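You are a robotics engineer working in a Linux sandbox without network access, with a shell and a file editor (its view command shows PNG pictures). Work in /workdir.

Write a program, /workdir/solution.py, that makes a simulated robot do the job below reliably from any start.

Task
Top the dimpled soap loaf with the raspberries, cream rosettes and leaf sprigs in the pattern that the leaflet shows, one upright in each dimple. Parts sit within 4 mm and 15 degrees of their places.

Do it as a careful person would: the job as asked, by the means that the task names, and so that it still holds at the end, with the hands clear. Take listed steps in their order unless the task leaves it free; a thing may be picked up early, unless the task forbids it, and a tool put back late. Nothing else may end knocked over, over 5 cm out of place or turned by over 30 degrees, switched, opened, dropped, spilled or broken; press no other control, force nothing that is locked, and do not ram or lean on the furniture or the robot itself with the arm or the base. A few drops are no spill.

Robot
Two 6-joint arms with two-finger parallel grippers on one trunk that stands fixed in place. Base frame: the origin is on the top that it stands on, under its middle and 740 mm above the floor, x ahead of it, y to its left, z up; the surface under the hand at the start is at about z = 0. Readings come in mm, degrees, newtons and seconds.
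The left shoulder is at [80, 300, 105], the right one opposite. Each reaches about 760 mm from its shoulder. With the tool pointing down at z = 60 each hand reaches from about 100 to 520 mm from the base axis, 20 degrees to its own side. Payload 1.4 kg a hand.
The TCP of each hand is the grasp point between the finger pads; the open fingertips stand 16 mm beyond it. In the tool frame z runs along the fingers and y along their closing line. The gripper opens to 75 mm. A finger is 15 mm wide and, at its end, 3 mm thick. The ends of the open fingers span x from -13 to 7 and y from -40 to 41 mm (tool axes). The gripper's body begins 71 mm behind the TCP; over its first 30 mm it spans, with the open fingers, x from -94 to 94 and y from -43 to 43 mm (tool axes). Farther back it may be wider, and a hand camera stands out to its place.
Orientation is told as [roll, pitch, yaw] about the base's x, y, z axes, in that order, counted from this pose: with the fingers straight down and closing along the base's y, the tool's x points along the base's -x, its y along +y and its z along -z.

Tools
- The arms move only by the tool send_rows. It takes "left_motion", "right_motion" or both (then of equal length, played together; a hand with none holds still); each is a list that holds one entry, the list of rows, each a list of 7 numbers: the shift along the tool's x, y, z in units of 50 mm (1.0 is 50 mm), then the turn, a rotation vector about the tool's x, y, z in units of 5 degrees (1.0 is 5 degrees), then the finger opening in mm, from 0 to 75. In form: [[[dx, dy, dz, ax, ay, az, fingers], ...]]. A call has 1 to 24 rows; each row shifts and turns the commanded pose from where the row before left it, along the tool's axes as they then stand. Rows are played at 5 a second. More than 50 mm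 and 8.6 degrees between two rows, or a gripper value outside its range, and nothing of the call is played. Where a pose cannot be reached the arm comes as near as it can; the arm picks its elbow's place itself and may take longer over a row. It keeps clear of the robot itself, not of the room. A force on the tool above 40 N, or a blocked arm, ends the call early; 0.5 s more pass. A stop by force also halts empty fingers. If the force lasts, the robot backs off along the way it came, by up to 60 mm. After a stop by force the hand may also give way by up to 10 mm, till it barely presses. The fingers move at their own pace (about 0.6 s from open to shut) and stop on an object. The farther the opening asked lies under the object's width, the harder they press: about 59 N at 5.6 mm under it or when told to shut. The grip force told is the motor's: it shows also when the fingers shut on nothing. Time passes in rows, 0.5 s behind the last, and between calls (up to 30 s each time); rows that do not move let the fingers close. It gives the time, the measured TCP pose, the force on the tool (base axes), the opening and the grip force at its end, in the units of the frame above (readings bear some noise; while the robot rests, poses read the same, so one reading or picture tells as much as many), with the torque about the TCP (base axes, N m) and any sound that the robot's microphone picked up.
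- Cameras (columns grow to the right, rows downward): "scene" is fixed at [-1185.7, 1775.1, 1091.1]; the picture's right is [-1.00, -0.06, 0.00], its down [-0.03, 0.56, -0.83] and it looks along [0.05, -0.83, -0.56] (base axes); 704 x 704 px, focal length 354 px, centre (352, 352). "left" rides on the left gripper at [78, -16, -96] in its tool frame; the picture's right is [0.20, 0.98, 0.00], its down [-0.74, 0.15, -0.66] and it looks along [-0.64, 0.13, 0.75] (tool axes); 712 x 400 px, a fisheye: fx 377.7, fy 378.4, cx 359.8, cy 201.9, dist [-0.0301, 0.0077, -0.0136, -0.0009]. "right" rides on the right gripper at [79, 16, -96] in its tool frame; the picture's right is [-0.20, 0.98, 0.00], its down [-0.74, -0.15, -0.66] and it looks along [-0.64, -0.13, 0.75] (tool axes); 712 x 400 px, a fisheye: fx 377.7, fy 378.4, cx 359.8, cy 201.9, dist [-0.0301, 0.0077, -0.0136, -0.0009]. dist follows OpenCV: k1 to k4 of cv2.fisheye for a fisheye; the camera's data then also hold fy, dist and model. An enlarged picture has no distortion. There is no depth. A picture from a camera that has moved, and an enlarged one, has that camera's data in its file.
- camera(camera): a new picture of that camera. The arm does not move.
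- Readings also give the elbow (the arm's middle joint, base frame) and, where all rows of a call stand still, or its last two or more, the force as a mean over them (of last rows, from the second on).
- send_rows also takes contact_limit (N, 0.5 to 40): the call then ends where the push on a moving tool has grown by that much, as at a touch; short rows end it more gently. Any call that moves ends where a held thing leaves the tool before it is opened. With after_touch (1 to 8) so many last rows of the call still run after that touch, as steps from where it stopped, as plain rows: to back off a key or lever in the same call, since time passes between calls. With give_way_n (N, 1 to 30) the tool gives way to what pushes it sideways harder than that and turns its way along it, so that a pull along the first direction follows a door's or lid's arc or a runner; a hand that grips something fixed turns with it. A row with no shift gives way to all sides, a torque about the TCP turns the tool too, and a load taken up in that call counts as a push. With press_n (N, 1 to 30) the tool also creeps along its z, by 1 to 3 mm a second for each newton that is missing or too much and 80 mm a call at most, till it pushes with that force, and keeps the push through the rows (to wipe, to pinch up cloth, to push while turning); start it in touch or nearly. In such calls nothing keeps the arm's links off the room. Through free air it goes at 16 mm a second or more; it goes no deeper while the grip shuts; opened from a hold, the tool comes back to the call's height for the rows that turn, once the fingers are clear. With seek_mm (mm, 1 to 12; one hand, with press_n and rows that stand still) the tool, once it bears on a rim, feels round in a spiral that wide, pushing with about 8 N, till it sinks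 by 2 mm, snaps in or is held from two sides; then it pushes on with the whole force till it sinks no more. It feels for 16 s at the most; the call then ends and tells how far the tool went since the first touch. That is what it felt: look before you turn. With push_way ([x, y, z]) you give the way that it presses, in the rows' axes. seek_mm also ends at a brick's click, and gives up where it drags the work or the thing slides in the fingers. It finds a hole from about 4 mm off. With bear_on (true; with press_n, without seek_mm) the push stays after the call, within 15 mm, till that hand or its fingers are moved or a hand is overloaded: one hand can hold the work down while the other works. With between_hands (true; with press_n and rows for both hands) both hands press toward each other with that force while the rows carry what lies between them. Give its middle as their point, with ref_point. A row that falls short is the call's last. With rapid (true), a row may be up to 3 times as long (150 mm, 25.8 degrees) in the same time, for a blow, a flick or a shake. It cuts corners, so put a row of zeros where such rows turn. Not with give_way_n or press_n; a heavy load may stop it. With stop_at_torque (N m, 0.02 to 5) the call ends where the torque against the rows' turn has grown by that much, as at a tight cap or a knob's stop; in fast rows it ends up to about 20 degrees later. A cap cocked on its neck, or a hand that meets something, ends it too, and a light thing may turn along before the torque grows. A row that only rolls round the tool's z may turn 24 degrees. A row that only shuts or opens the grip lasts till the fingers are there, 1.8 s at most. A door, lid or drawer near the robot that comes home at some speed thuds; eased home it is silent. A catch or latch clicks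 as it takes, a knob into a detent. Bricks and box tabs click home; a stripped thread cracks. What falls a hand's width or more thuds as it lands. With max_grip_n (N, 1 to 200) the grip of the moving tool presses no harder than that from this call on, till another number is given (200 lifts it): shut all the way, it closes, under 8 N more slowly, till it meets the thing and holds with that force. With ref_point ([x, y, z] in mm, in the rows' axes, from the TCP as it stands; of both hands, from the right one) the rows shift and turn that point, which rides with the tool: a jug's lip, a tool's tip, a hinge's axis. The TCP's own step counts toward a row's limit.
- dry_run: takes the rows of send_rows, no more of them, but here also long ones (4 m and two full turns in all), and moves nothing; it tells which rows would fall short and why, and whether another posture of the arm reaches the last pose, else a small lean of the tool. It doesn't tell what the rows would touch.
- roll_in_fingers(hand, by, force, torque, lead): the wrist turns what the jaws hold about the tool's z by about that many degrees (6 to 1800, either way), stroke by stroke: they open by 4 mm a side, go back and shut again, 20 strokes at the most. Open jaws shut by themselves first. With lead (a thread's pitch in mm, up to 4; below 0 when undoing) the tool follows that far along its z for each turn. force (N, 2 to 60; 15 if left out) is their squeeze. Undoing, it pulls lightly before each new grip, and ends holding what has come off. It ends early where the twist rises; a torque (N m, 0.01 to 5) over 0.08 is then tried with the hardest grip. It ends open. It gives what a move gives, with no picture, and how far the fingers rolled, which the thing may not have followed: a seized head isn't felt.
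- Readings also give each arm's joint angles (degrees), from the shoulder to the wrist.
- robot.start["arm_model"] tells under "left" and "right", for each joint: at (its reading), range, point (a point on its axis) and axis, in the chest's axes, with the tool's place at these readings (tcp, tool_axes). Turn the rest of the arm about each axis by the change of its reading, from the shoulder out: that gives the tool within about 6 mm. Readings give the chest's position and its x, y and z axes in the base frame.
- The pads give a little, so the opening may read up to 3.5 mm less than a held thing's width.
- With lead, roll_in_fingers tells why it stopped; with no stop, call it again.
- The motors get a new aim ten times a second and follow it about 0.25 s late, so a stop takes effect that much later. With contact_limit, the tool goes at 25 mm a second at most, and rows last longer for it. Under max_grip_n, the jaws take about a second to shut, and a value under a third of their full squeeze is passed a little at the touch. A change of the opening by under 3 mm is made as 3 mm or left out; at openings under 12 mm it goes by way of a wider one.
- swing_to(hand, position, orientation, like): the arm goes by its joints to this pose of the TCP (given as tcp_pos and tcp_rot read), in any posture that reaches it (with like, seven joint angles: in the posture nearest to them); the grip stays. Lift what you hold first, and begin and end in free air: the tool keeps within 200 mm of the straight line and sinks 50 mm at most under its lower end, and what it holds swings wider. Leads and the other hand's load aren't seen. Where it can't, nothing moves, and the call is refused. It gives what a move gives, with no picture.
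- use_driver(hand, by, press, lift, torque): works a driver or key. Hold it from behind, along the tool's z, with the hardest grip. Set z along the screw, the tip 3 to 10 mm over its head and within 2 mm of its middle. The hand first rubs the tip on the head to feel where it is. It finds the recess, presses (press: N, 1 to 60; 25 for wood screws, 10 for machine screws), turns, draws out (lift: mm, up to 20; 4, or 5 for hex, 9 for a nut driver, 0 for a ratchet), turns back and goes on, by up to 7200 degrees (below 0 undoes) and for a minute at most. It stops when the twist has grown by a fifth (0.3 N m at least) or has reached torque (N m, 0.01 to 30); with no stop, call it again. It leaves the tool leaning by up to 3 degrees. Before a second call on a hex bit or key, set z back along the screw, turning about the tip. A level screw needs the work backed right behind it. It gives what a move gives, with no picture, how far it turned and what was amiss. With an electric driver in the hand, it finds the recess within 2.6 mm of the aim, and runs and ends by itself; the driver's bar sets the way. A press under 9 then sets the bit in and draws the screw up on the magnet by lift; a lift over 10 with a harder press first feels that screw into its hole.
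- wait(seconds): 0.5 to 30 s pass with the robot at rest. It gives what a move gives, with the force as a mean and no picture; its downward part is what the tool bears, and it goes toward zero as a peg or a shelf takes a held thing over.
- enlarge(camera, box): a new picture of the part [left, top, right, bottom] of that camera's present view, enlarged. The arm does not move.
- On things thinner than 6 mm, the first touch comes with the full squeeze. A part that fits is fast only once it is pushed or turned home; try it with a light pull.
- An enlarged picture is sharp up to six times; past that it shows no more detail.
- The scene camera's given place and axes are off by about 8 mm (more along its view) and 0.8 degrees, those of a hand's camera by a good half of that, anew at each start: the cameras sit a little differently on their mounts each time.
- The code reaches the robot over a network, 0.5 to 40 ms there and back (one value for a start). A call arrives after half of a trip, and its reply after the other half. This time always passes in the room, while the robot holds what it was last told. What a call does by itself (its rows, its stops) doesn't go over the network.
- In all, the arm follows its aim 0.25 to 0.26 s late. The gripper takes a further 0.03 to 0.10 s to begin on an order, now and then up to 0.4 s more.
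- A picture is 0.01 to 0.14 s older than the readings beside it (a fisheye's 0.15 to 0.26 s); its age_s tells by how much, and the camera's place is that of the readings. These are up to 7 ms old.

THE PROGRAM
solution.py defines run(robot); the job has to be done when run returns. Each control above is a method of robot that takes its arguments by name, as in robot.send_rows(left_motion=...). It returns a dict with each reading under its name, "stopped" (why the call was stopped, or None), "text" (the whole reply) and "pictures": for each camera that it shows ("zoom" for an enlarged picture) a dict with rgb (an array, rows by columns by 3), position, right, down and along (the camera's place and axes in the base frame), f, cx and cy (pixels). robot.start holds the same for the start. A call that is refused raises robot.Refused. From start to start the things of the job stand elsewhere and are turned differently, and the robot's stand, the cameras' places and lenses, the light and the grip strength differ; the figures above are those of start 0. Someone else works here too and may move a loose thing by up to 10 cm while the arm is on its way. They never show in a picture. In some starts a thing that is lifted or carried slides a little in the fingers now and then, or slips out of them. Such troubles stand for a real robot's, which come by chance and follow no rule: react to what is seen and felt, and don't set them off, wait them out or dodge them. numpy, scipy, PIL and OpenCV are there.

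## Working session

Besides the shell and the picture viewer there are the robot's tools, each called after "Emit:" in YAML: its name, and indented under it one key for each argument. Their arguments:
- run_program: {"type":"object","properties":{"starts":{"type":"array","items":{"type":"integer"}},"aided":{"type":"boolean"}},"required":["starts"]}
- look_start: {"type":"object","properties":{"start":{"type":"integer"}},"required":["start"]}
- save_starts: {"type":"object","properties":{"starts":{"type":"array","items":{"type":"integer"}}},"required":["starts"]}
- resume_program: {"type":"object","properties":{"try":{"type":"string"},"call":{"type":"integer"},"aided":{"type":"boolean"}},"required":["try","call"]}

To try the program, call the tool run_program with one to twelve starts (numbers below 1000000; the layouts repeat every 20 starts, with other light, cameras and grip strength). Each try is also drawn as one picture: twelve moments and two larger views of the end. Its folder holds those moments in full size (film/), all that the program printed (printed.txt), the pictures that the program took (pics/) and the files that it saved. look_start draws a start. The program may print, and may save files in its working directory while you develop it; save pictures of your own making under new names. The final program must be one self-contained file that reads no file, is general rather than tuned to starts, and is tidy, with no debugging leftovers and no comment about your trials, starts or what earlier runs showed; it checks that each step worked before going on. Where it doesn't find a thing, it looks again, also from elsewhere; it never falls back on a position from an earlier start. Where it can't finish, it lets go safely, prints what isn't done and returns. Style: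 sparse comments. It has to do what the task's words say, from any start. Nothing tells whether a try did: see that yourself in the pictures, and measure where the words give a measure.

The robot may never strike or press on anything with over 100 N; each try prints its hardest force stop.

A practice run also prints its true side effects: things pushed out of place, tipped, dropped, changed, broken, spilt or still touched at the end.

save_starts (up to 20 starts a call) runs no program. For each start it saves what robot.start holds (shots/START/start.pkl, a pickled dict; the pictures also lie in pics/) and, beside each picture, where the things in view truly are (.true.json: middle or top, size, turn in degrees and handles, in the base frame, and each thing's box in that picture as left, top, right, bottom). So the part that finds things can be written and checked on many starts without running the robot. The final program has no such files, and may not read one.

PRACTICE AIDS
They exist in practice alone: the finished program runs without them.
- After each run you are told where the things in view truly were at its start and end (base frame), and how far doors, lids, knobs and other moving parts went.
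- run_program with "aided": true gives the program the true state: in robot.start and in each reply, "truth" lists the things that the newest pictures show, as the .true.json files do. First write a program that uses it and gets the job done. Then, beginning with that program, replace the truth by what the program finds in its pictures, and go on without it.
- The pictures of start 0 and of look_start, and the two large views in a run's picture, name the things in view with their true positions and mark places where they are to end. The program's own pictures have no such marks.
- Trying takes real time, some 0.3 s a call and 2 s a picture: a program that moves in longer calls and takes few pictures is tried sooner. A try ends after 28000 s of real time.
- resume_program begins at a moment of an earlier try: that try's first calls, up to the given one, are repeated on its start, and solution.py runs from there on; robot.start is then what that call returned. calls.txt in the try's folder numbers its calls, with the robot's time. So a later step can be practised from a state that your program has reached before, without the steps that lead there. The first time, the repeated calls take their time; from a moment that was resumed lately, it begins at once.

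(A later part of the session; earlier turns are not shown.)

Emit:
run_program:
  starts: [0,4,10,15]
  aided: true

```text
start 0: the program ran to its end; ended at 357 s after 170 calls; force stops 0; side effects: top rosette is still touched; picture: runs/010_start0/film.png
truly, at the start (base frame, mm): dimpled soap loaf middle [247.0, -66.0, 44.0], turned 110.0 degrees; raspberry embed middle [322.0, 190.0, 14.0], turned -65.0 degrees; raspberry embed middle [272.0, 281.0, 14.0], turned 51.0 degrees; raspberry embed middle [272.0, 235.0, 14.0], turned 98.0 degrees; raspberry embed middle [272.0, 189.0, 14.0], turned 145.0 degrees; raspberry embed middle [318.0, 281.0, 14.0], turned -168.0 degrees; raspberry embed middle [318.0, 235.0, 14.0], turned -121.0 degrees; cream rosette middle [223.0, -299.0, 15.0], turned -90.0 degrees; cream rosette middle [223.0, -345.0, 15.0], turned -43.0 degrees; cream rosette middle [223.0, -391.0, 15.0], turned 4.0 degrees; cream rosette middle [269.0, -299.0, 15.0], turned 51.0 degrees; cream rosette middle [269.0, -345.0, 15.0], turned 98.0 degrees; cream rosette middle [269.0, -391.0, 15.0], turned 145.0 degrees; leaf sprig middle [317.0, -336.0, 17.0], turned -143.0 degrees; leaf sprig middle [351.0, -400.0, 17.0], turned 8.0 degrees; leaf sprig middle [315.0, -391.0, 17.0], turned 4.0 degrees
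truly, at the end (base frame, mm): dimpled soap loaf middle [247.0, -66.0, 44.0], turned 110.0 degrees; raspberry embed middle [322.0, 190.0, 14.0], turned -65.0 degrees; raspberry embed middle [226.0, 235.0, 14.0], turned -43.0 degrees; raspberry embed middle [226.0, 189.0, 14.0], turned 4.0 degrees; raspberry embed middle [272.0, 281.0, 14.0], turned 51.0 degrees; raspberry embed middle [272.0, 235.0, 14.0], turned 98.0 degrees; raspberry embed middle [272.0, 189.0, 14.0], turned 145.0 degrees; raspberry embed middle [318.0, 281.0, 14.0], turned -168.0 degrees; raspberry embed middle [318.0, 235.0, 14.0], turned -121.0 degrees; cream rosette middle [226.0, -299.0, 126.0], turned -90.0 degrees; cream rosette middle [223.0, -345.0, 15.0], turned -43.0 degrees; cream rosette middle [262.0, -321.0, 15.0], turned 36.0 degrees; cream rosette middle [275.0, -287.0, 15.0], turned 51.0 degrees; cream rosette middle [269.0, -345.0, 15.0], turned 98.0 degrees; cream rosette middle [312.0, -109.0, 93.0], turned -150.0 degrees; leaf sprig middle [332.0, -310.0, 17.0], turned -136.0 degrees
[104] a leaf sprig is not where it was
Traceback (most recent call last):
  File "solution.py", line 1312, in run
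    try: _run(Recorder(robot))
         ~~~~^^^^^^^^^^^^^^^^^
  File "solution.py", line 1278, in run
    r = robot.send_rows(**{hand.side + '_motion': [rows.tolist()]}); hand.read(r); hand.command = path[-1]; hand.opening = 30
  File "solution.py", line 1304, in call
    r = getattr(s._r, name)(**kw); s.n += 1
Refused: row 1 steps farther than a row can; nothing moved
[169] real 548 s, cpu 17 s, 371 entries

start 4: the program ran to its end; ended at 376 s after 176 calls; force stops 0; side effects: top sprig is still touched; picture: runs/010_start4/film.png
truly, at the start (base frame, mm): dimpled soap loaf middle [269.0, 40.0, 44.0], turned -110.0 degrees; raspberry embed middle [222.0, 379.0, 14.0], turned -88.0 degrees; raspberry embed middle [320.0, 285.0, 14.0], turned -170.0 degrees; raspberry embed middle [225.0, 287.0, 14.0], turned 6.0 degrees; raspberry embed middle [268.0, 380.0, 14.0], turned 53.0 degrees; raspberry embed middle [269.0, 334.0, 14.0], turned 100.0 degrees; raspberry embed middle [271.0, 288.0, 14.0], turned 147.0 degrees; raspberry embed middle [314.0, 382.0, 14.0], turned -166.0 degrees; raspberry embed middle [315.0, 336.0, 14.0], turned -119.0 degrees; cream rosette middle [223.0, -199.0, 15.0], turned -90.0 degrees; cream rosette middle [223.0, -245.0, 15.0], turned -43.0 degrees; cream rosette middle [223.0, -291.0, 15.0], turned 4.0 degrees; cream rosette middle [269.0, -199.0, 15.0], turned 51.0 degrees; cream rosette middle [269.0, -245.0, 15.0], turned 98.0 degrees; cream rosette middle [269.0, -291.0, 15.0], turned 145.0 degrees; leaf sprig middle [355.0, -283.0, 17.0], turned 10.0 degrees
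truly, at the end (base frame, mm): dimpled soap loaf middle [174.0, 31.0, 44.0], turned -108.0 degrees; raspberry embed middle [320.0, 285.0, 14.0], turned -170.0 degrees; raspberry embed middle [225.0, 287.0, 14.0], turned 6.0 degrees; raspberry embed middle [269.0, 334.0, 14.0], turned 100.0 degrees; raspberry embed middle [271.0, 288.0, 14.0], turned 147.0 degrees; cream rosette middle [223.0, -199.0, 15.0], turned -90.0 degrees; cream rosette middle [223.0, -245.0, 15.0], turned -43.0 degrees; cream rosette middle [223.0, -291.0, 15.0], turned 4.0 degrees; cream rosette middle [268.0, -196.0, 15.0], turned 51.0 degrees; cream rosette middle [269.0, -245.0, 15.0], turned 98.0 degrees; cream rosette middle [256.0, -220.0, 13.0], turned -146.0 degrees; leaf sprig middle [250.0, -62.0, 13.0], turned 60.0 degrees; leaf sprig middle [315.0, -245.0, 17.0], turned -43.0 degrees; leaf sprig middle [315.0, -293.0, 128.0], turned 4.0 degrees; leaf sprig middle [289.0, -131.0, 13.0], turned -23.0 degrees; leaf sprig middle [362.0, -245.0, 17.0], turned 98.0 degrees
Traceback (most recent call last):
  File "solution.py", line 1312, in run
    try: _run(Recorder(robot))
         ~~~~^^^^^^^^^^^^^^^^^
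  File "solution.py", line 1278, in run
    r = robot.send_rows(**{hand.side + '_motion': [rows.tolist()]}); hand.read(r); hand.command = path[-1]; hand.opening = 30
  File "solution.py", line 1304, in call
    r = getattr(s._r, name)(**kw); s.n += 1
Refused: row 1 steps farther than a row can; nothing moved
[175] real 562 s, cpu 19 s, 385 entries

start 10: the program ran to its end; ended at 217 s after 94 calls; force stops 0; side effects: top rosette is still touched; picture: runs/010_start10/film.png
truly, at the start (base frame, mm): dimpled soap loaf middle [237.0, -13.0, 44.0], turned -101.0 degrees; raspberry embed middle [236.0, 329.0, 14.0], turned -94.0 degrees; raspberry embed middle [233.0, 283.0, 14.0], turned -47.0 degrees; raspberry embed middle [230.0, 237.0, 14.0], turned 0.0 degrees; raspberry embed middle [282.0, 326.0, 14.0], turned 47.0 degrees; raspberry embed middle [279.0, 280.0, 14.0], turned 94.0 degrees; raspberry embed middle [276.0, 234.0, 14.0], turned 141.0 degrees; raspberry embed middle [328.0, 322.0, 14.0], turned -172.0 degrees; raspberry embed middle [332.0, 256.0, 14.0], turned 172.0 degrees; cream rosette middle [223.0, -249.0, 15.0], turned -90.0 degrees; cream rosette middle [223.0, -295.0, 15.0], turned -43.0 degrees; cream rosette middle [223.0, -341.0, 15.0], turned 4.0 degrees; cream rosette middle [269.0, -249.0, 15.0], turned 51.0 degrees; cream rosette middle [269.0, -295.0, 15.0], turned 98.0 degrees; cream rosette middle [269.0, -341.0, 15.0], turned 145.0 degrees; leaf sprig middle [315.0, -249.0, 17.0], turned -90.0 degrees
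truly, at the end (base frame, mm): dimpled soap loaf middle [237.0, -13.0, 44.0], turned -101.0 degrees; raspberry embed middle [236.0, 329.0, 14.0], turned -94.0 degrees; raspberry embed middle [233.0, 283.0, 14.0], turned -47.0 degrees; raspberry embed middle [230.0, 237.0, 14.0], turned 0.0 degrees; raspberry embed middle [282.0, 326.0, 14.0], turned 47.0 degrees; raspberry embed middle [279.0, 280.0, 14.0], turned 94.0 degrees; raspberry embed middle [276.0, 234.0, 14.0], turned 141.0 degrees; raspberry embed middle [328.0, 322.0, 14.0], turned -172.0 degrees; raspberry embed middle [332.0, 256.0, 14.0], turned 172.0 degrees; cream rosette middle [224.0, -248.0, 124.0], turned -82.0 degrees; cream rosette middle [223.0, -295.0, 15.0], turned -43.0 degrees; cream rosette middle [223.0, -341.0, 15.0], turned 4.0 degrees; cream rosette middle [269.0, -249.0, 15.0], turned 51.0 degrees; cream rosette middle [269.0, -295.0, 15.0], turned 98.0 degrees; cream rosette middle [269.0, -341.0, 15.0], turned 145.0 degrees; leaf sprig middle [315.0, -249.0, 17.0], turned -90.0 degrees
Traceback (most recent call last):
  File "solution.py", line 1312, in run
    try: _run(Recorder(robot))
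         ~~~~^^^^^^^^^^^^^^^^^
  File "solution.py", line 1278, in run
    r = robot.send_rows(**{hand.side + '_motion': [rows.tolist()]}); hand.read(r); hand.command = path[-1]; hand.opening = 30
  File "solution.py", line 1304, in call
    r = getattr(s._r, name)(**kw); s.n += 1
Refused: row 1 steps farther than a row can; nothing moved
[93] real 346 s, cpu 10 s, 203 entries

start 15: the program ran to its end; ended at 653 s after 332 calls; force stops 0; side effects: none; picture: runs/010_start15/film.png
truly, at the start (base frame, mm): dimpled soap loaf middle [312.0, -60.0, 44.0], turned -76.0 degrees; raspberry embed middle [276.0, 281.0, 14.0], turned -90.0 degrees; raspberry embed middle [276.0, 235.0, 14.0], turned -43.0 degrees; raspberry embed middle [276.0, 189.0, 14.0], turned 4.0 degrees; raspberry embed middle [322.0, 281.0, 14.0], turned 51.0 degrees; raspberry embed middle [322.0, 235.0, 14.0], turned 98.0 degrees; raspberry embed middle [322.0, 189.0, 14.0], turned 145.0 degrees; raspberry embed middle [369.0, 182.0, 14.0], turned -103.0 degrees; raspberry embed middle [368.0, 235.0, 14.0], turned -121.0 degrees; cream rosette middle [273.0, -299.0, 15.0], turned -90.0 degrees; cream rosette middle [273.0, -345.0, 15.0], turned -43.0 degrees; cream rosette middle [273.0, -391.0, 15.0], turned 4.0 degrees; cream rosette middle [319.0, -299.0, 15.0], turned 51.0 degrees; cream rosette middle [319.0, -345.0, 15.0], turned 98.0 degrees; cream rosette middle [319.0, -391.0, 15.0], turned 145.0 degrees; leaf sprig middle [365.0, -299.0, 17.0], turned -90.0 degrees
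truly, at the end (base frame, mm): dimpled soap loaf middle [312.0, -60.0, 44.0], turned -76.0 degrees; raspberry embed middle [307.0, 64.0, 87.0], turned -124.0 degrees; raspberry embed middle [325.0, 125.0, 10.0], turned -97.0 degrees; raspberry embed middle [339.0, 216.0, 14.0], turned 65.0 degrees; raspberry embed middle [302.0, 122.0, 10.0], turned 109.0 degrees; raspberry embed middle [321.0, 188.0, 14.0], turned 145.0 degrees; raspberry embed middle [370.0, 181.0, 14.0], turned -92.0 degrees; raspberry embed middle [340.0, 137.0, 10.0], turned -137.0 degrees; cream rosette middle [274.0, -298.0, 15.0], turned -90.0 degrees; cream rosette middle [352.0, -131.0, 87.0], turned -1.0 degrees; cream rosette middle [273.0, -391.0, 15.0], turned 4.0 degrees; cream rosette middle [318.0, -300.0, 15.0], turned 50.0 degrees; cream rosette middle [332.0, -283.0, 13.0], turned -125.0 degrees; cream rosette middle [351.0, -313.0, 15.0], turned 162.0 degrees; leaf sprig middle [386.0, -228.0, 9.0], turned 50.0 degrees; leaf sprig middle [366.0, -348.0, 17.0], turned -42.0 degrees
[150] the right arm fell short
[151] the right arm fell short
[290] the left hand was stopped: stopped in row 3 (left hand): the held thing left the tool; the commanded pose is now the measured one
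[332] real 951 s, cpu 31 s, 725 entries
```

```bash
cd /workdir/dev; ls -la; cat mk.sh; wc -l p*.py; cat p1_geom.py p2_camera.py
```

```text
total 772
drwxr-xr-x 2 agent agent   4096 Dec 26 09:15 .
drwxr-xr-x 7 agent agent   4096 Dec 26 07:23 ..
-rw-r--r-- 1 agent agent   1376 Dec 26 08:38 a1.py
-rw-r--r-- 1 agent agent   1134 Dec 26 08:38 a2.py
-rw-r--r-- 1 agent agent    932 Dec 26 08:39 a3.py
-rw-r--r-- 1 agent agent    513 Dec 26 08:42 a4.py
-rw-r--r-- 1 agent agent   1720 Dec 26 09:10 a5.py
-rw-r--r-- 1 agent agent   1766 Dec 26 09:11 b1.py
-rw-r--r-- 1 agent agent   1139 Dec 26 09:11 b2.py
-rw-r--r-- 1 agent agent   1732 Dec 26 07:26 cam.py
-rw-r--r-- 1 agent agent   1873 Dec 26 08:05 data.py
-rw-r--r-- 1 agent agent   1435 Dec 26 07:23 ex1.py
-rw-r--r-- 1 agent agent   2416 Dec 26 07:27 ex2.py
-rw-r--r-- 1 agent agent   2363 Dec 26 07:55 ex3.py
-rw-r--r-- 1 agent agent   4520 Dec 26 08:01 ex4.py
-rw-r--r-- 1 agent agent   1396 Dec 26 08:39 ex5.py
-rw-r--r-- 1 agent agent   1900 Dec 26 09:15 ex6.py
-rw-r--r-- 1 agent agent   1382 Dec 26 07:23 ex_common.py
-rw-r--r-- 1 agent agent  58948 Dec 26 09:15 final.py
-rw-r--r-- 1 agent agent   7009 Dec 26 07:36 fing.pkl
-rw-r--r-- 1 agent agent   1216 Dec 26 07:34 fing.py
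-rw-r--r-- 1 agent agent   4478 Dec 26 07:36 fing2.py
-rw-r--r-- 1 agent agent   2451 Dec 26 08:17 hooks.py
-rw-r--r-- 1 agent agent   2098 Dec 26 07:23 kin.py
-rw-r--r-- 1 agent agent   1478 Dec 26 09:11 lib.py
-rw-r--r-- 1 agent agent   5529 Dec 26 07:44 loaf1.py
-rw-r--r-- 1 agent agent    346 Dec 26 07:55 logs.py
-rwxr-xr-x 1 agent agent    236 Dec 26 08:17 mk.sh
-rw-r--r-- 1 agent agent    925 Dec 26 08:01 mock.py
-rw-r--r-- 1 agent agent   2999 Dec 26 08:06 mounts.pkl
-rw-r--r-- 1 agent agent    457 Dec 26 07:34 nom.pkl
-rw-r--r-- 1 agent agent   5710 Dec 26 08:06 p1_geom.py
-rw-r--r-- 1 agent agent   3028 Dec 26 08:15 p2_camera.py
-rw-r--r-- 1 agent agent  10137 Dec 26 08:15 p3_track.py
-rw-r--r-- 1 agent agent   2375 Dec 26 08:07 p4_calib.py
-rw-r--r-- 1 agent agent   6059 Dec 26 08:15 p5_parts.py
-rw-r--r-- 1 agent agent  10833 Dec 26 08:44 p6_hand.py
-rw-r--r-- 1 agent agent  20806 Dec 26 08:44 p7_job.py
-rw-r--r-- 1 agent agent    648 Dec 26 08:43 pv.py
-rw-r--r-- 1 agent agent   1236 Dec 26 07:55 rec.py
-rw-r--r-- 1 agent agent 437240 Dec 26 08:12 rows.npy
-rw-r--r-- 1 agent agent   1221 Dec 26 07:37 t1.py
-rw-r--r-- 1 agent agent   1736 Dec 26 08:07 t10.py
-rw-r--r-- 1 agent agent   2126 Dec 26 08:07 t11.py
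-rw-r--r-- 1 agent agent   1079 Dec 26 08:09 t12.py
-rw-r--r-- 1 agent agent   1401 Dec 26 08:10 t13.py
-rw-r--r-- 1 agent agent   1837 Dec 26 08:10 t14.py
-rw-r--r-- 1 agent agent    876 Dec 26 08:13 t15.py
-rw-r--r-- 1 agent agent   1018 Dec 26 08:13 t16.py
-rw-r--r-- 1 agent agent   2055 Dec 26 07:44 t2.py
-rw-r--r-- 1 agent agent   2095 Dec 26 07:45 t3.py
-rw-r--r-- 1 agent agent   2113 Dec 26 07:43 t4.py
-rw-r--r-- 1 agent agent    585 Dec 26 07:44 t5.py
-rw-r--r-- 1 agent agent   1086 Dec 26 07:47 t6.py
-rw-r--r-- 1 agent agent   1204 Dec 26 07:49 t7.py
-rw-r--r-- 1 agent agent    828 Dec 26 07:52 t8.py
-rw-r--r-- 1 agent agent   1017 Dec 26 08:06 t9.py
-rw-r--r-- 1 agent agent    762 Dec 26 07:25 view.py
#!/bin/bash
cd /workdir/dev
cat p1_geom.py p2_camera.py p3_track.py p4_calib.py p5_parts.py p6_hand.py p7_job.py > final.py
if [ "$1" = final ]; then cp final.py ../solution.py; else cat final.py $1 rec.py hooks.py > ../solution.py; fi
  164 p1_geom.py
   65 p2_camera.py
  199 p3_track.py
   50 p4_calib.py
  123 p5_parts.py
  231 p6_hand.py
  421 p7_job.py
   14 pv.py
 1267 total
"""Tops the soap loaf with raspberries, rosettes and leaf sprigs as the leaflet shows.

Lengths are in mm. A hand's pose is that of its tool axes at the middle of the fingertips.
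"""
from collections import namedtuple
from functools import partial
from itertools import product

import cv2
import numpy as np
from scipy import ndimage
from scipy.spatial.transform import Rotation

DEG = np.pi / 180
UP = np.array([0.0, 0.0, 1.0])
DOWN = np.diag([-1.0, 1.0, -1.0, 1.0])


# ---------------------------------------------------------------- geometry

def pose(R=np.eye(3), p=(0, 0, 0)):
    T = np.eye(4)
    T[:3, :3], T[:3, 3] = R, p
    return T


def shift(x, y, z):
    return pose(p=(x, y, z))


def turn(axis, angle):
    """Rotations about x, y or z (0, 1, 2), one for each angle."""
    T = np.zeros(np.shape(angle) + (4, 4)) + np.eye(4)
    i, j = (axis + 1) % 3, (axis + 2) % 3
    T[..., i, i] = T[..., j, j] = np.cos(angle)
    T[..., j, i] = np.sin(angle)
    T[..., i, j] = -np.sin(angle)
    return T


def twist(x):
    return pose(cv2.Rodrigues(np.array(x[3:], float))[0], x[:3])


def untwist(T):
    return np.concatenate([T[..., :3, 3], Rotation.from_matrix(T[..., :3, :3]).as_rotvec()], -1)


inv = np.linalg.inv


def apply(T, X):
    return np.asarray(X, float) @ T[:3, :3].T + T[:3, 3]


def norm(v):
    return np.linalg.norm(v, axis=-1)


def unit(v):
    return v / (norm(v)[..., None] + 1e-12)


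def flat(xy_yaw):
    T = turn(2, np.asarray(xy_yaw)[..., 2])
    T[..., :2, 3] = np.asarray(xy_yaw)[..., :2]
    return T


def grasp_pose(p, yaw, tilt):
    """Fingertips at p, heading yaw, the fingers pointing forward of straight down by tilt."""
    T = turn(2, yaw) @ turn(1, -np.asarray(tilt)) @ DOWN
    T[..., :3, 3] = p
    return T


def raised(T, dz):
    return shift(0, 0, dz) @ T


def circle(n):
    a = np.arange(n) * 2 * np.pi / n
    return np.c_[np.cos(a), np.sin(a), np.zeros(n)]


def grid(xs, ys, zs):
    return np.stack(np.meshgrid(xs, ys, zs, indexing="ij"), -1).reshape(-1, 3).astype(float)


TIP = shift(0, 0, 16)


class Chain:
    """Closed-form kinematics: base yaw, three pitch joints, wrist swing, tool roll."""

    def __init__(self, start, side):
        model = start["arm_model"][side]
        joints = [0, 1, 3, 4, 5, 6]
        chest = pose(np.transpose(start["chest axes"]), start["chest position"])
        P = apply(chest, np.array(model["point"])[joints])
        tool = chest @ pose(np.transpose(model["tool_axes"]), model["tcp"])
        self.base = np.r_[P[0, :2], 0]
        self.shoulder = np.array([norm(P[1, :2] - P[0, :2]), 0, P[1, 2]])
        self.upper, self.fore = norm(P[2] - P[1]), norm(P[3] - P[2])
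        self.link = ((P[4] - P[3]) @ tool[:3, 2]) * UP
        self.tool = apply(inv(tool @ TIP), P[3] + self.link[2] * tool[:3, 2]) * (-1, 0, -1)
        here = self.ik(tool @ TIP)
        self.limits = here[:, None] + (np.array(model["range"]) - np.array(model["at"])[:, None])[joints] * DEG
        self.limits[[0, 4, 5]] = np.outer((140, 88, 118), (-DEG, DEG))

    def frames(self, q):
        """The frame after each joint, and last the fingertips."""
        q = np.asarray(q)
        steps = [(self.base, 2), (self.shoulder, 1), (self.upper * UP, 1), (self.fore * UP, 1),
                 (self.link, 0), (0 * UP, 2)]
        T, out = np.eye(4), []
        for j, (offset, axis) in enumerate(steps):
            T = T @ pose(p=offset) @ turn(axis, q[..., j])
            out.append(T)
        return np.stack(out + [T @ pose(p=self.tool)], -3)

    def fk(self, q):
        return self.frames(q)[..., 6, :, :]

    def ik(self, T):
        """Joint angles, nan where the pose is too far."""
        w = T[..., :3, 3] - T[..., :3, :3] @ self.tool - self.base
        yaw = np.arctan2(w[..., 1], w[..., 0])
        M = turn(2, -yaw) @ T
        pitch = np.arctan2(M[..., 0, 2], M[..., 2, 2]) % (2 * np.pi)
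        link = turn(1, pitch)[..., :3, :3] @ self.link
        x = norm(w[..., :2]) - link[..., 0] - self.shoulder[0]
        z = w[..., 2] - link[..., 2] - self.shoulder[2]
        c = (x * x + z * z - self.upper ** 2 - self.fore ** 2) / (2 * self.upper * self.fore)
        elbow = np.arccos(np.where(np.abs(c) <= 1, c, np.nan))
        lean = np.arctan2(x, z) - np.arctan2(self.fore * np.sin(elbow), self.upper + self.fore * np.cos(elbow))
        return np.stack([yaw, lean, elbow, pitch - lean - elbow, -np.arcsin(np.clip(M[..., 1, 2], -1, 1)),
                         np.arctan2(M[..., 1, 0], M[..., 1, 1])], -1)

    def jacobian(self, q):
        """How the fingertips move, in their own axes, with each joint."""
        F = self.frames(q)
        F = inv(F[..., 6:, :, :]) @ F[..., :6, :, :]
        axes = np.stack([F[..., j, :3, a] for j, a in enumerate((2, 1, 1, 1, 0, 2))], -2)
        return np.swapaxes(np.concatenate([np.cross(F[..., :3, 3], axes), axes], -1), -1, -2)

    def gravity(self, q):
        """Rough torque of the links' weight on each joint (N m)."""
        F = self.frames(q)
        P = F[:, :3, 3]
        centres = np.r_[(P[1:4] + P[2:5]) / 2, [P[5], (P[5] + P[6]) / 2]]
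        torque = np.zeros(6)
        for j, axis in zip(range(1, 5), (1, 1, 1, 0)):
            arms = np.cross(F[j, :3, axis], centres[j - 1:] - P[j])[:, 2]
            torque[j] = -9.81e-3 * arms @ np.array([1.5, 1.0, 0.45, 0.4, 0.7])[j - 1:]
        return torque

    def slack(self, q):
        """The least distance from a joint's stop or a singular posture, in degrees."""
        low = self.limits[:, 0] + np.array([0, 30, 14, 0, 10, 0]) * DEG
        high = self.limits[:, 1] - np.array([0, 10, 25, 0, 10, 0]) * DEG
        return np.nan_to_num(np.minimum(q - low, high - q).min(-1), nan=-1.0) / DEG




# ---------------------------------------------------------------- cameras

# Cross sections of a finger: z, then x from, x to and y of its inner face and of its outer face.
FINGER = np.array([[0, -5.7, 5.9, 0, -3, 6.35, 2.76],
                   [-26.7, -28, 6.6, 0.5, -7, 6.2, 7.55],
                   [-68, -66.3, 7.8, 3.6, -14, 6.7, 24.4],
                   [-91, -84, 8, 0, -40, 8, 30]])


def finger_corners(opening, heights=FINGER[:, 0]):
    """Both fingers' corners, indexed by finger, height, corner."""
    S = np.transpose([np.interp(-np.asarray(heights), -FINGER[:, 0], column) for column in FINGER.T])
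    V = S[:, [[1, 3, 0], [2, 3, 0], [5, 6, 0], [4, 6, 0]]] + (0, opening / 2, 0)
    return np.stack([V, V * (1, -1, 1)])


class Camera:
    """A hand's fisheye: its lens, its place on the hand and its colour cast."""

    def __init__(self, data, hand_pose):
        self.focal = np.array([data["f"], data["fy"]])
        self.centre = np.array([data["cx"], data["cy"]]) - 0.5
        self.lens = np.r_[data["dist"][::-1], 1]
        self.shape = data["rgb"].shape[:2]
        axes = Rotation.from_matrix(np.c_[data["right"], data["down"], data["along"]])
        self.mount = inv(hand_pose) @ pose(axes.as_matrix(), data["position"])
        self.cast = np.zeros(3, np.float32)

    def project(self, X):
        r = norm(X[..., :2]) + 1e-9
        angle = np.arctan2(r, X[..., 2])
        reach = np.where(angle < 1.25, angle * np.polyval(self.lens, angle ** 2), angle)
        return self.centre + self.focal * X[..., :2] * (reach / r)[..., None]

    def rays(self, uv):
        xy = (np.asarray(uv, float) - self.centre) / self.focal
        angle = r = norm(xy)[..., None] + 1e-9
        for _ in range(8):
            angle = np.minimum(r / np.polyval(self.lens, angle ** 2), 1.25)
        return np.concatenate([xy / r * np.sin(angle), np.cos(angle)], -1)

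    def paint(self, mask, X):
        """Fills the outline of the convex body with corners X (camera axes)."""
        if len(X) < 9:
            X = np.concatenate([X * (1 - t) + X[:, None] * t for t in (0.12, 0.25, 0.37, 0.5)]).reshape(-1, 3)
        X = X[unit(X)[:, 2] > 0.2]
        if len(X):
            cv2.fillConvexPoly(mask, cv2.convexHull(np.round(self.project(X)).astype(np.int32)), 1)

    def blind(self, opening):
        """The pixels that show only the hand itself or lie at the picture's border."""
        mask = cv2.circle(np.ones(self.shape, np.uint8), tuple(self.centre.astype(int)), 396, 0, -1)
        bodies = [V[k:k + 2].reshape(-1, 3) for V in finger_corners(opening) for k in range(3)]
        for V in bodies + [grid((-45, 12), (-50, 50), (-76, -96))]:
            self.paint(mask, apply(inv(self.mount), V))
        mask[[0, -1]] = mask[:, [0, -1]] = 1
        return mask


def sample(image, uv):
    flat_uv = np.float32(uv).reshape(-1, uv.shape[-2], 2)
    values = cv2.remap(image, flat_uv, None, cv2.INTER_LINEAR, borderMode=cv2.BORDER_CONSTANT)
    return values.reshape(uv.shape[:-1] + image.shape[2:])
```

```bash
cd /workdir/dev; cat p3_track.py p4_calib.py
```

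```text
# Weights on log red, green and blue.
RED, YELLOW, PINK = np.float32([[1, -1, 0], [0, 1, -1], [1, -1.35, 0.35]])
LIGHT = np.float32([1, 1, 1]) / 3


class Picture:
    def __init__(self, camera, rgb, opening, hand_pose):
        self.camera, self.opening = camera, opening
        self.tone = np.log(cv2.GaussianBlur(np.float32(rgb), (0, 0), 0.7) + 6) - camera.cast
        self.blind = camera.blind(opening)
        self.put(hand_pose)

    def put(self, hand_pose):
        self.hand, self.eye = hand_pose, hand_pose @ self.camera.mount
        self.view = inv(self.eye)

    def project(self, X):
        return self.camera.project(apply(self.view, X))

    def hit(self, uv, z):
        """Where the pixels' rays meet the height z."""
        rays = self.camera.rays(uv) @ self.eye[:3, :3].T
        return self.eye[:3, 3] + rays * (self.eye[2, 3] - z) / np.maximum(-rays[..., 2:], 1e-3)

    def free(self, bodies=()):
        """Each pixel's distance from what the hand and these convex bodies hide."""
        mask = self.blind.copy()
        for X in bodies:
            self.camera.paint(mask, apply(self.view, X))
        return cv2.distanceTransform(1 - mask, cv2.DIST_L2, 3)


# ---------------------------------------------------------------- fitting outlines to pictures

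Outline = namedtuple("Outline", "points along inward mix blur group")


class Fit(namedtuple("Fit", "T information group found")):
    def share(self, which=Ellipsis, least=25):
        """How much of the visible outline was met, counting it as no fewer than so many points."""
        return self.found[which].sum() / max(least, len(self.found[which]))


def find_edges(picture, free, T, outline, window):
    """Looks across each visible outline point for the step of its colour mix."""
    uv = picture.project(apply(T, outline.points))
    along = unit(picture.project(apply(T, outline.points + outline.along)) - uv)
    normal = along[:, ::-1] * (1, -1)
    scale = ((picture.project(apply(T, outline.points + outline.inward)) - uv) * normal).sum(1)
    normal, scale = normal * np.sign(scale)[:, None], np.abs(scale)
    seen = np.flatnonzero((sample(free, uv) > 4) & (scale > 0.35) & (scale < 30))
    if len(seen) == 0:
        return seen, uv[seen], normal[seen], scale[seen], scale[seen]
    uv, along, normal = uv[seen], along[seen], normal[seen]
    reach = np.clip(window * scale[seen], 1.5, 45)[:, None]
    step = 0.5 * max(1, window / 3)
    offsets = step * np.arange(-int(reach.max() / step) - 8, int(reach.max() / step) + 9)
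    lines = uv[:, None] + offsets[:, None] * normal[:, None]
    tones = sum(sample(picture.tone, lines + k * along[:, None]) for k in (-1.5, 0, 1.5)) / 3
    slope = ndimage.gaussian_filter1d((tones @ outline.mix[seen, :, None])[..., 0], 2, order=1) * 5
    peak = (slope >= np.roll(slope, 1, 1)) & (slope >= np.roll(slope, -1, 1))
    merit = slope * np.exp(-0.5 * (offsets / reach) ** 2) * (peak & (np.abs(offsets) <= reach) & (sample(free, lines) > 3))
    rows, best = np.arange(len(seen)), np.clip(merit.argmax(1), 1, len(offsets) - 2)
    a, b, c = (slope[rows, best + k] for k in (-1, 0, 1))
    at = offsets[best] + step * np.clip(0.5 * (a - c) / (a - 2 * b + c - 1e-9), -1, 1)
    at -= outline.blur[seen]
    weight = np.clip(b, 0, 1) * (merit[rows, best] > 0.15)
    return seen, uv + at[:, None] * normal, normal, weight, reach[:, 0]


def fit_outline(views, start, pivot, spread, windows):
    """Moves a model from its starting pose till its outline lies on the edges in the pictures.

    views: (picture, free, outline_for(pose, window)); spread: the expected error about the pivot's axes.
    """
    x, prior = np.zeros(6), np.diag(1 / np.square(spread))
    rest = inv(pivot) @ start

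    def misses(x):
        T = pivot @ twist(x) @ rest
        return np.concatenate([((p.project(apply(T, X)) - uv) * n).sum(1) for p, X, uv, n in edges])

    for window in windows:
        T, edges, extras = pivot @ twist(x) @ rest, [], []
        for picture, free, outline_for in views:
            outline = outline_for(T, window)
            seen, uv, normal, weight, reach = find_edges(picture, free, T, outline, window)
            edges.append((picture, outline.points[seen], uv, normal))
            extras.append((weight, np.maximum(reach / 3, 0.8), outline.group[seen]))
        weight, tolerance, group = map(np.concatenate, zip(*extras))
        for _ in range(3):
            r = misses(x)
            J = np.transpose([(misses(x + d) - r) / 1e-4 for d in np.eye(6) * 1e-4])
            WJ = J.T * weight / (1 + (r / tolerance) ** 2) ** 2 / tolerance ** 2 / 2
            x = x - np.linalg.solve(WJ @ J + prior, WJ @ r + prior @ x)
    found = (np.abs(misses(x)) < 1.8 * tolerance) & (weight > 0.25)
    return Fit(pivot @ twist(x) @ rest, WJ @ J, group, found)


def silhouette(V, eye, spacing):
    """Points, tangents and inward ways along the outline of the convex body with corners V."""
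    ahead = unit(V.mean(0) - eye)
    across = unit(np.cross(ahead, (0.3, 0.9, 0.1)))
    xy = (V - eye) @ np.c_[across, np.cross(ahead, across)] / ((V - eye) @ ahead)[:, None]
    ring = V[cv2.convexHull(np.float32(xy * 100), returnPoints=False)[:, 0]]
    ring = np.r_[ring, ring[:1]]
    run = np.r_[0, np.cumsum(norm(np.diff(ring, axis=0)))]
    at = np.arange(spacing / 2, run[-1], spacing)
    points = np.transpose([np.interp(at, run, column) for column in ring.T])
    along = unit(np.diff(ring, axis=0))[np.searchsorted(run, at) - 1]
    return points, along, unit(np.cross(points - eye, along))


def finger_outline(picture, T, window):
    pieces, eye = [], (inv(T) @ picture.eye)[:3, 3]
    for V in finger_corners(picture.opening):
        for k, spacing in enumerate((1.2, 4)):
            points, along, inward = silhouette(V[k:k + 2].reshape(-1, 3), eye, spacing)
            keep = (np.abs(along[:, 2]) > 0.1) | (points[:, 2] > -1)
            pieces.append((points[keep], along[keep], inward[keep]))
    points, along, inward = map(np.concatenate, zip(*pieces))
    return Outline(points, along, inward, np.tile(-3 * LIGHT, (len(points), 1)), np.full(len(points), 0.7), np.zeros(len(points), int))


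def fit_fingers(pictures):
    """Where the fingers truly stand in the frame that the camera's given place refers to."""
    views = []
    for picture in pictures:
        picture.put(np.eye(4))
        free = np.pad(np.full(np.subtract(picture.camera.shape, 12), 9, np.float32), 6)
        views.append((picture, free, partial(finger_outline, picture)))
    spread = np.r_[5, 4, 7, [0.2 * DEG] * 3]
    return fit_outline(views, np.eye(4), pictures[0].eye, spread, (11, 8, 6, 4, 2.5, 1.5, 1, 0.7))


# ---------------------------------------------------------------- the loaf

SOAP_Z, RIM_Z, DIMPLE_RADIUS = 78.0, 84.0, 13.1
INNER, OUTER = np.array([157.2, 45.1]), np.array([166.0, 54.4])
DIMPLES = np.array([(42 * (i - (n - 1) / 2), y, SOAP_Z) for y, n in ((27, 6), (0, 7), (-27, 6)) for i in range(n)])
STARS = grid((-145, 145), (-33, 33), [SOAP_Z])
ENDS, SIDES, HOLLOWS = 0, 1, 2


def loaf_outline(picture, T, window):
    pieces, eye = [], (inv(T) @ picture.eye)[:3, 3]
    for axis, sign, half in product((0, 1), (-1, 1), (INNER, OUTER)):
        near, way = sign * eye[axis] > half[axis], sign * np.eye(3)[axis]
        if half is INNER:
            z, inward, mix = RIM_Z if near else SOAP_Z + 1.1, way, 3 * (YELLOW - PINK)
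            blur = BL[0 + near]
        else:
            z, inward, mix = 0 if near else RIM_Z, -way, 3 * YELLOW
            blur = BL[2 + near]
        along = np.eye(3)[1 - axis]
        for t in np.linspace(4 - half[1 - axis], half[1 - axis] - 4, (18, 64)[axis]):
            pieces.append((way * half[axis] + t * along + z * UP, along, inward, mix, blur, axis))
    if window < 7:
        mix = 12 * PINK if window > 2.5 else DMIX
        for (i, centre), way in product(enumerate(DIMPLES), circle(24)):
            pieces.append((centre + DIMPLE_RADIUS * way, way[[1, 0, 2]] * (1, -1, 1), -way, mix, BL[4], HOLLOWS + i))
    return Outline(*map(np.array, zip(*pieces)))
BL = [1.2, 1.2, 1.0, 1.2, 0.6]
DMIX = 6 * PINK - (0, 6, 0)


def fit_loaf(picture, guess, bodies, known):
    """The loaf's outline fitted near a guess that is rough or known, or None if it isn't there."""
    windows = (6, 4, 3, 2.5, 2) if known else (14, 10, 8, 6, 4, 3, 2.5, 2)
    spread = np.repeat((3, 0.012) if known else (20, 0.06), 3)
    fit = fit_outline([(picture, picture.free(bodies), partial(loaf_outline, picture))], guess, picture.hand, spread, windows)
    hollows = fit.group >= HOLLOWS
    if known:
        good = fit.share(~hollows, 50) > 0.6 and (hollows.sum() < 40 or fit.share(hollows) > 0.45)
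    else:
        good = fit.share(fit.group == ENDS, 22) > 0.55 and fit.share(fit.group == SIDES) > 0.65
        good = good and (fit.share(hollows, 60) > 0.55 or fit.share(~hollows, 200) > 0.85)
    return fit if good and fit.T[2, 2] > np.cos(10 * DEG) and abs(fit.T[2, 3]) < 45 else None


def guess_loaf(picture, bodies):
    """Likely poses of the loaf: pink rectangles of its size in a plan of the table."""
    cell = 4
    xs, ys = np.arange(-100, 760, cell), np.arange(-600, 600, cell)
    uv = picture.project(grid(xs, ys, [SOAP_Z])).reshape(len(xs), len(ys), 2)
    pink = sample(picture.tone @ PINK, uv)
    plan = np.float32(np.clip(np.minimum(pink - 0.15, 0.75 - pink) * 15, -1, 1) * (sample(picture.free(bodies), uv) > 3))
    offsets = np.arange(-50, 51) * cell
    best, best_yaw = np.full(plan.shape, -1.0), np.zeros(plan.shape)
    for yaw in np.arange(0, 180, 3) * DEG:
        out = (np.abs(apply(turn(2, -yaw), grid(offsets, offsets, [0]))[:, :2]) - INNER).max(1)
        kernel = np.float32(out < -3) - 0.7 * ((out > 3) & (out < 24))
        score = cv2.filter2D(plan, -1, kernel.reshape(101, 101) / np.sum(out < -3), borderType=cv2.BORDER_CONSTANT)
        best_yaw[score > best] = yaw
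        best = np.maximum(best, score)
    peaks = np.argwhere((best == ndimage.maximum_filter(best, 31)) & (best > 0.35))
    return [flat((xs[i], ys[j], best_yaw[i, j])) for i, j in sorted(peaks, key=lambda p: -best[tuple(p)])[:3]]


# ---------------------------------------------------------------- where the hands truly are

# Rows: joint offsets, sag per N m, backlash, and what is left at the fingertips.
USUAL_ERRORS = np.array([[0, 0, 0, 0, 0, 0], [0, 0.08, 0.15, 0.5, 0.5, 0], [-0.15, 0, 0, 0, -0.1, -0.07], [0] * 6]) * DEG
ERROR_SPREAD = np.array([[1, 1, 1, 2, 1.5, 3.5], [0.01, 0.05, 0.1, 0.3, 0.5, 0.01], [0.08, 0.05, 0.05, 0.05, 0.08, 0.08],
                         [0.3 / DEG] * 3 + [0.5] * 3]) * DEG
SLOP = np.r_[[0.4] * 3, [0.2 * DEG] * 3]

Sighting = namedtuple("Sighting", "hand q torque play stand in_loaf weight")


def true_pose(chain, errors, q, torque, play):
    return chain.fk(q + errors[0] + errors[1] * torque + errors[2] * play) @ twist(errors[3])


def calibrate(hands, sightings, stands):
    """The arms' errors and the loaf's stands (x, y, yaw) that best explain all sightings, and the misfit."""
    split = len(hands) * USUAL_ERRORS.size
    groups = [[np.array(column) for column in zip(*(s[1:] for s in sightings if s.hand is hand))] for hand in hands]

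    def unpack(x):
        return USUAL_ERRORS + x[:split].reshape(-1, 4, 6) * ERROR_SPREAD, x[split:].reshape(-1, 3)

    def misses(x):
        errors, stands = unpack(x)
        out = [x[:split]]
        for hand, e, group in zip(hands, errors, groups):
            if group:
                q, torque, play, stand, in_loaf, weight = group
                gap = untwist(inv(flat(stands[stand]) @ in_loaf) @ true_pose(hand.chain, e, q, torque, play))
                out.append((weight @ gap[..., None]).ravel())
        return np.concatenate(out)

    x = np.r_[np.ravel([(hand.errors - USUAL_ERRORS) / ERROR_SPREAD for hand in hands]), np.ravel(stands)]
    for _ in range(2):
        r = misses(x)
        J = np.transpose([(misses(x + d) - r) / 1e-5 for d in np.eye(len(x)) * 1e-5])
        x = x - np.linalg.solve(J.T @ J + 1e-6 * np.eye(len(x)), J.T @ r)
    return *unpack(x), np.sum(misses(x) ** 2)


def white_balance(picture):
    """The camera's colour cast, told from the table."""
    red, yellow = picture.tone @ RED, picture.tone @ YELLOW
    table = (np.abs(red - 0.13) < 0.15) & (np.abs(yellow - 0.3) < 0.18) & (picture.tone[..., 1] > 4.3) & (picture.blind == 0)
    if table.sum() < 5000:
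        return 0
    return np.float32([np.median(red[table]) - 0.12, 0, 0.26 - np.median(yellow[table])])
```

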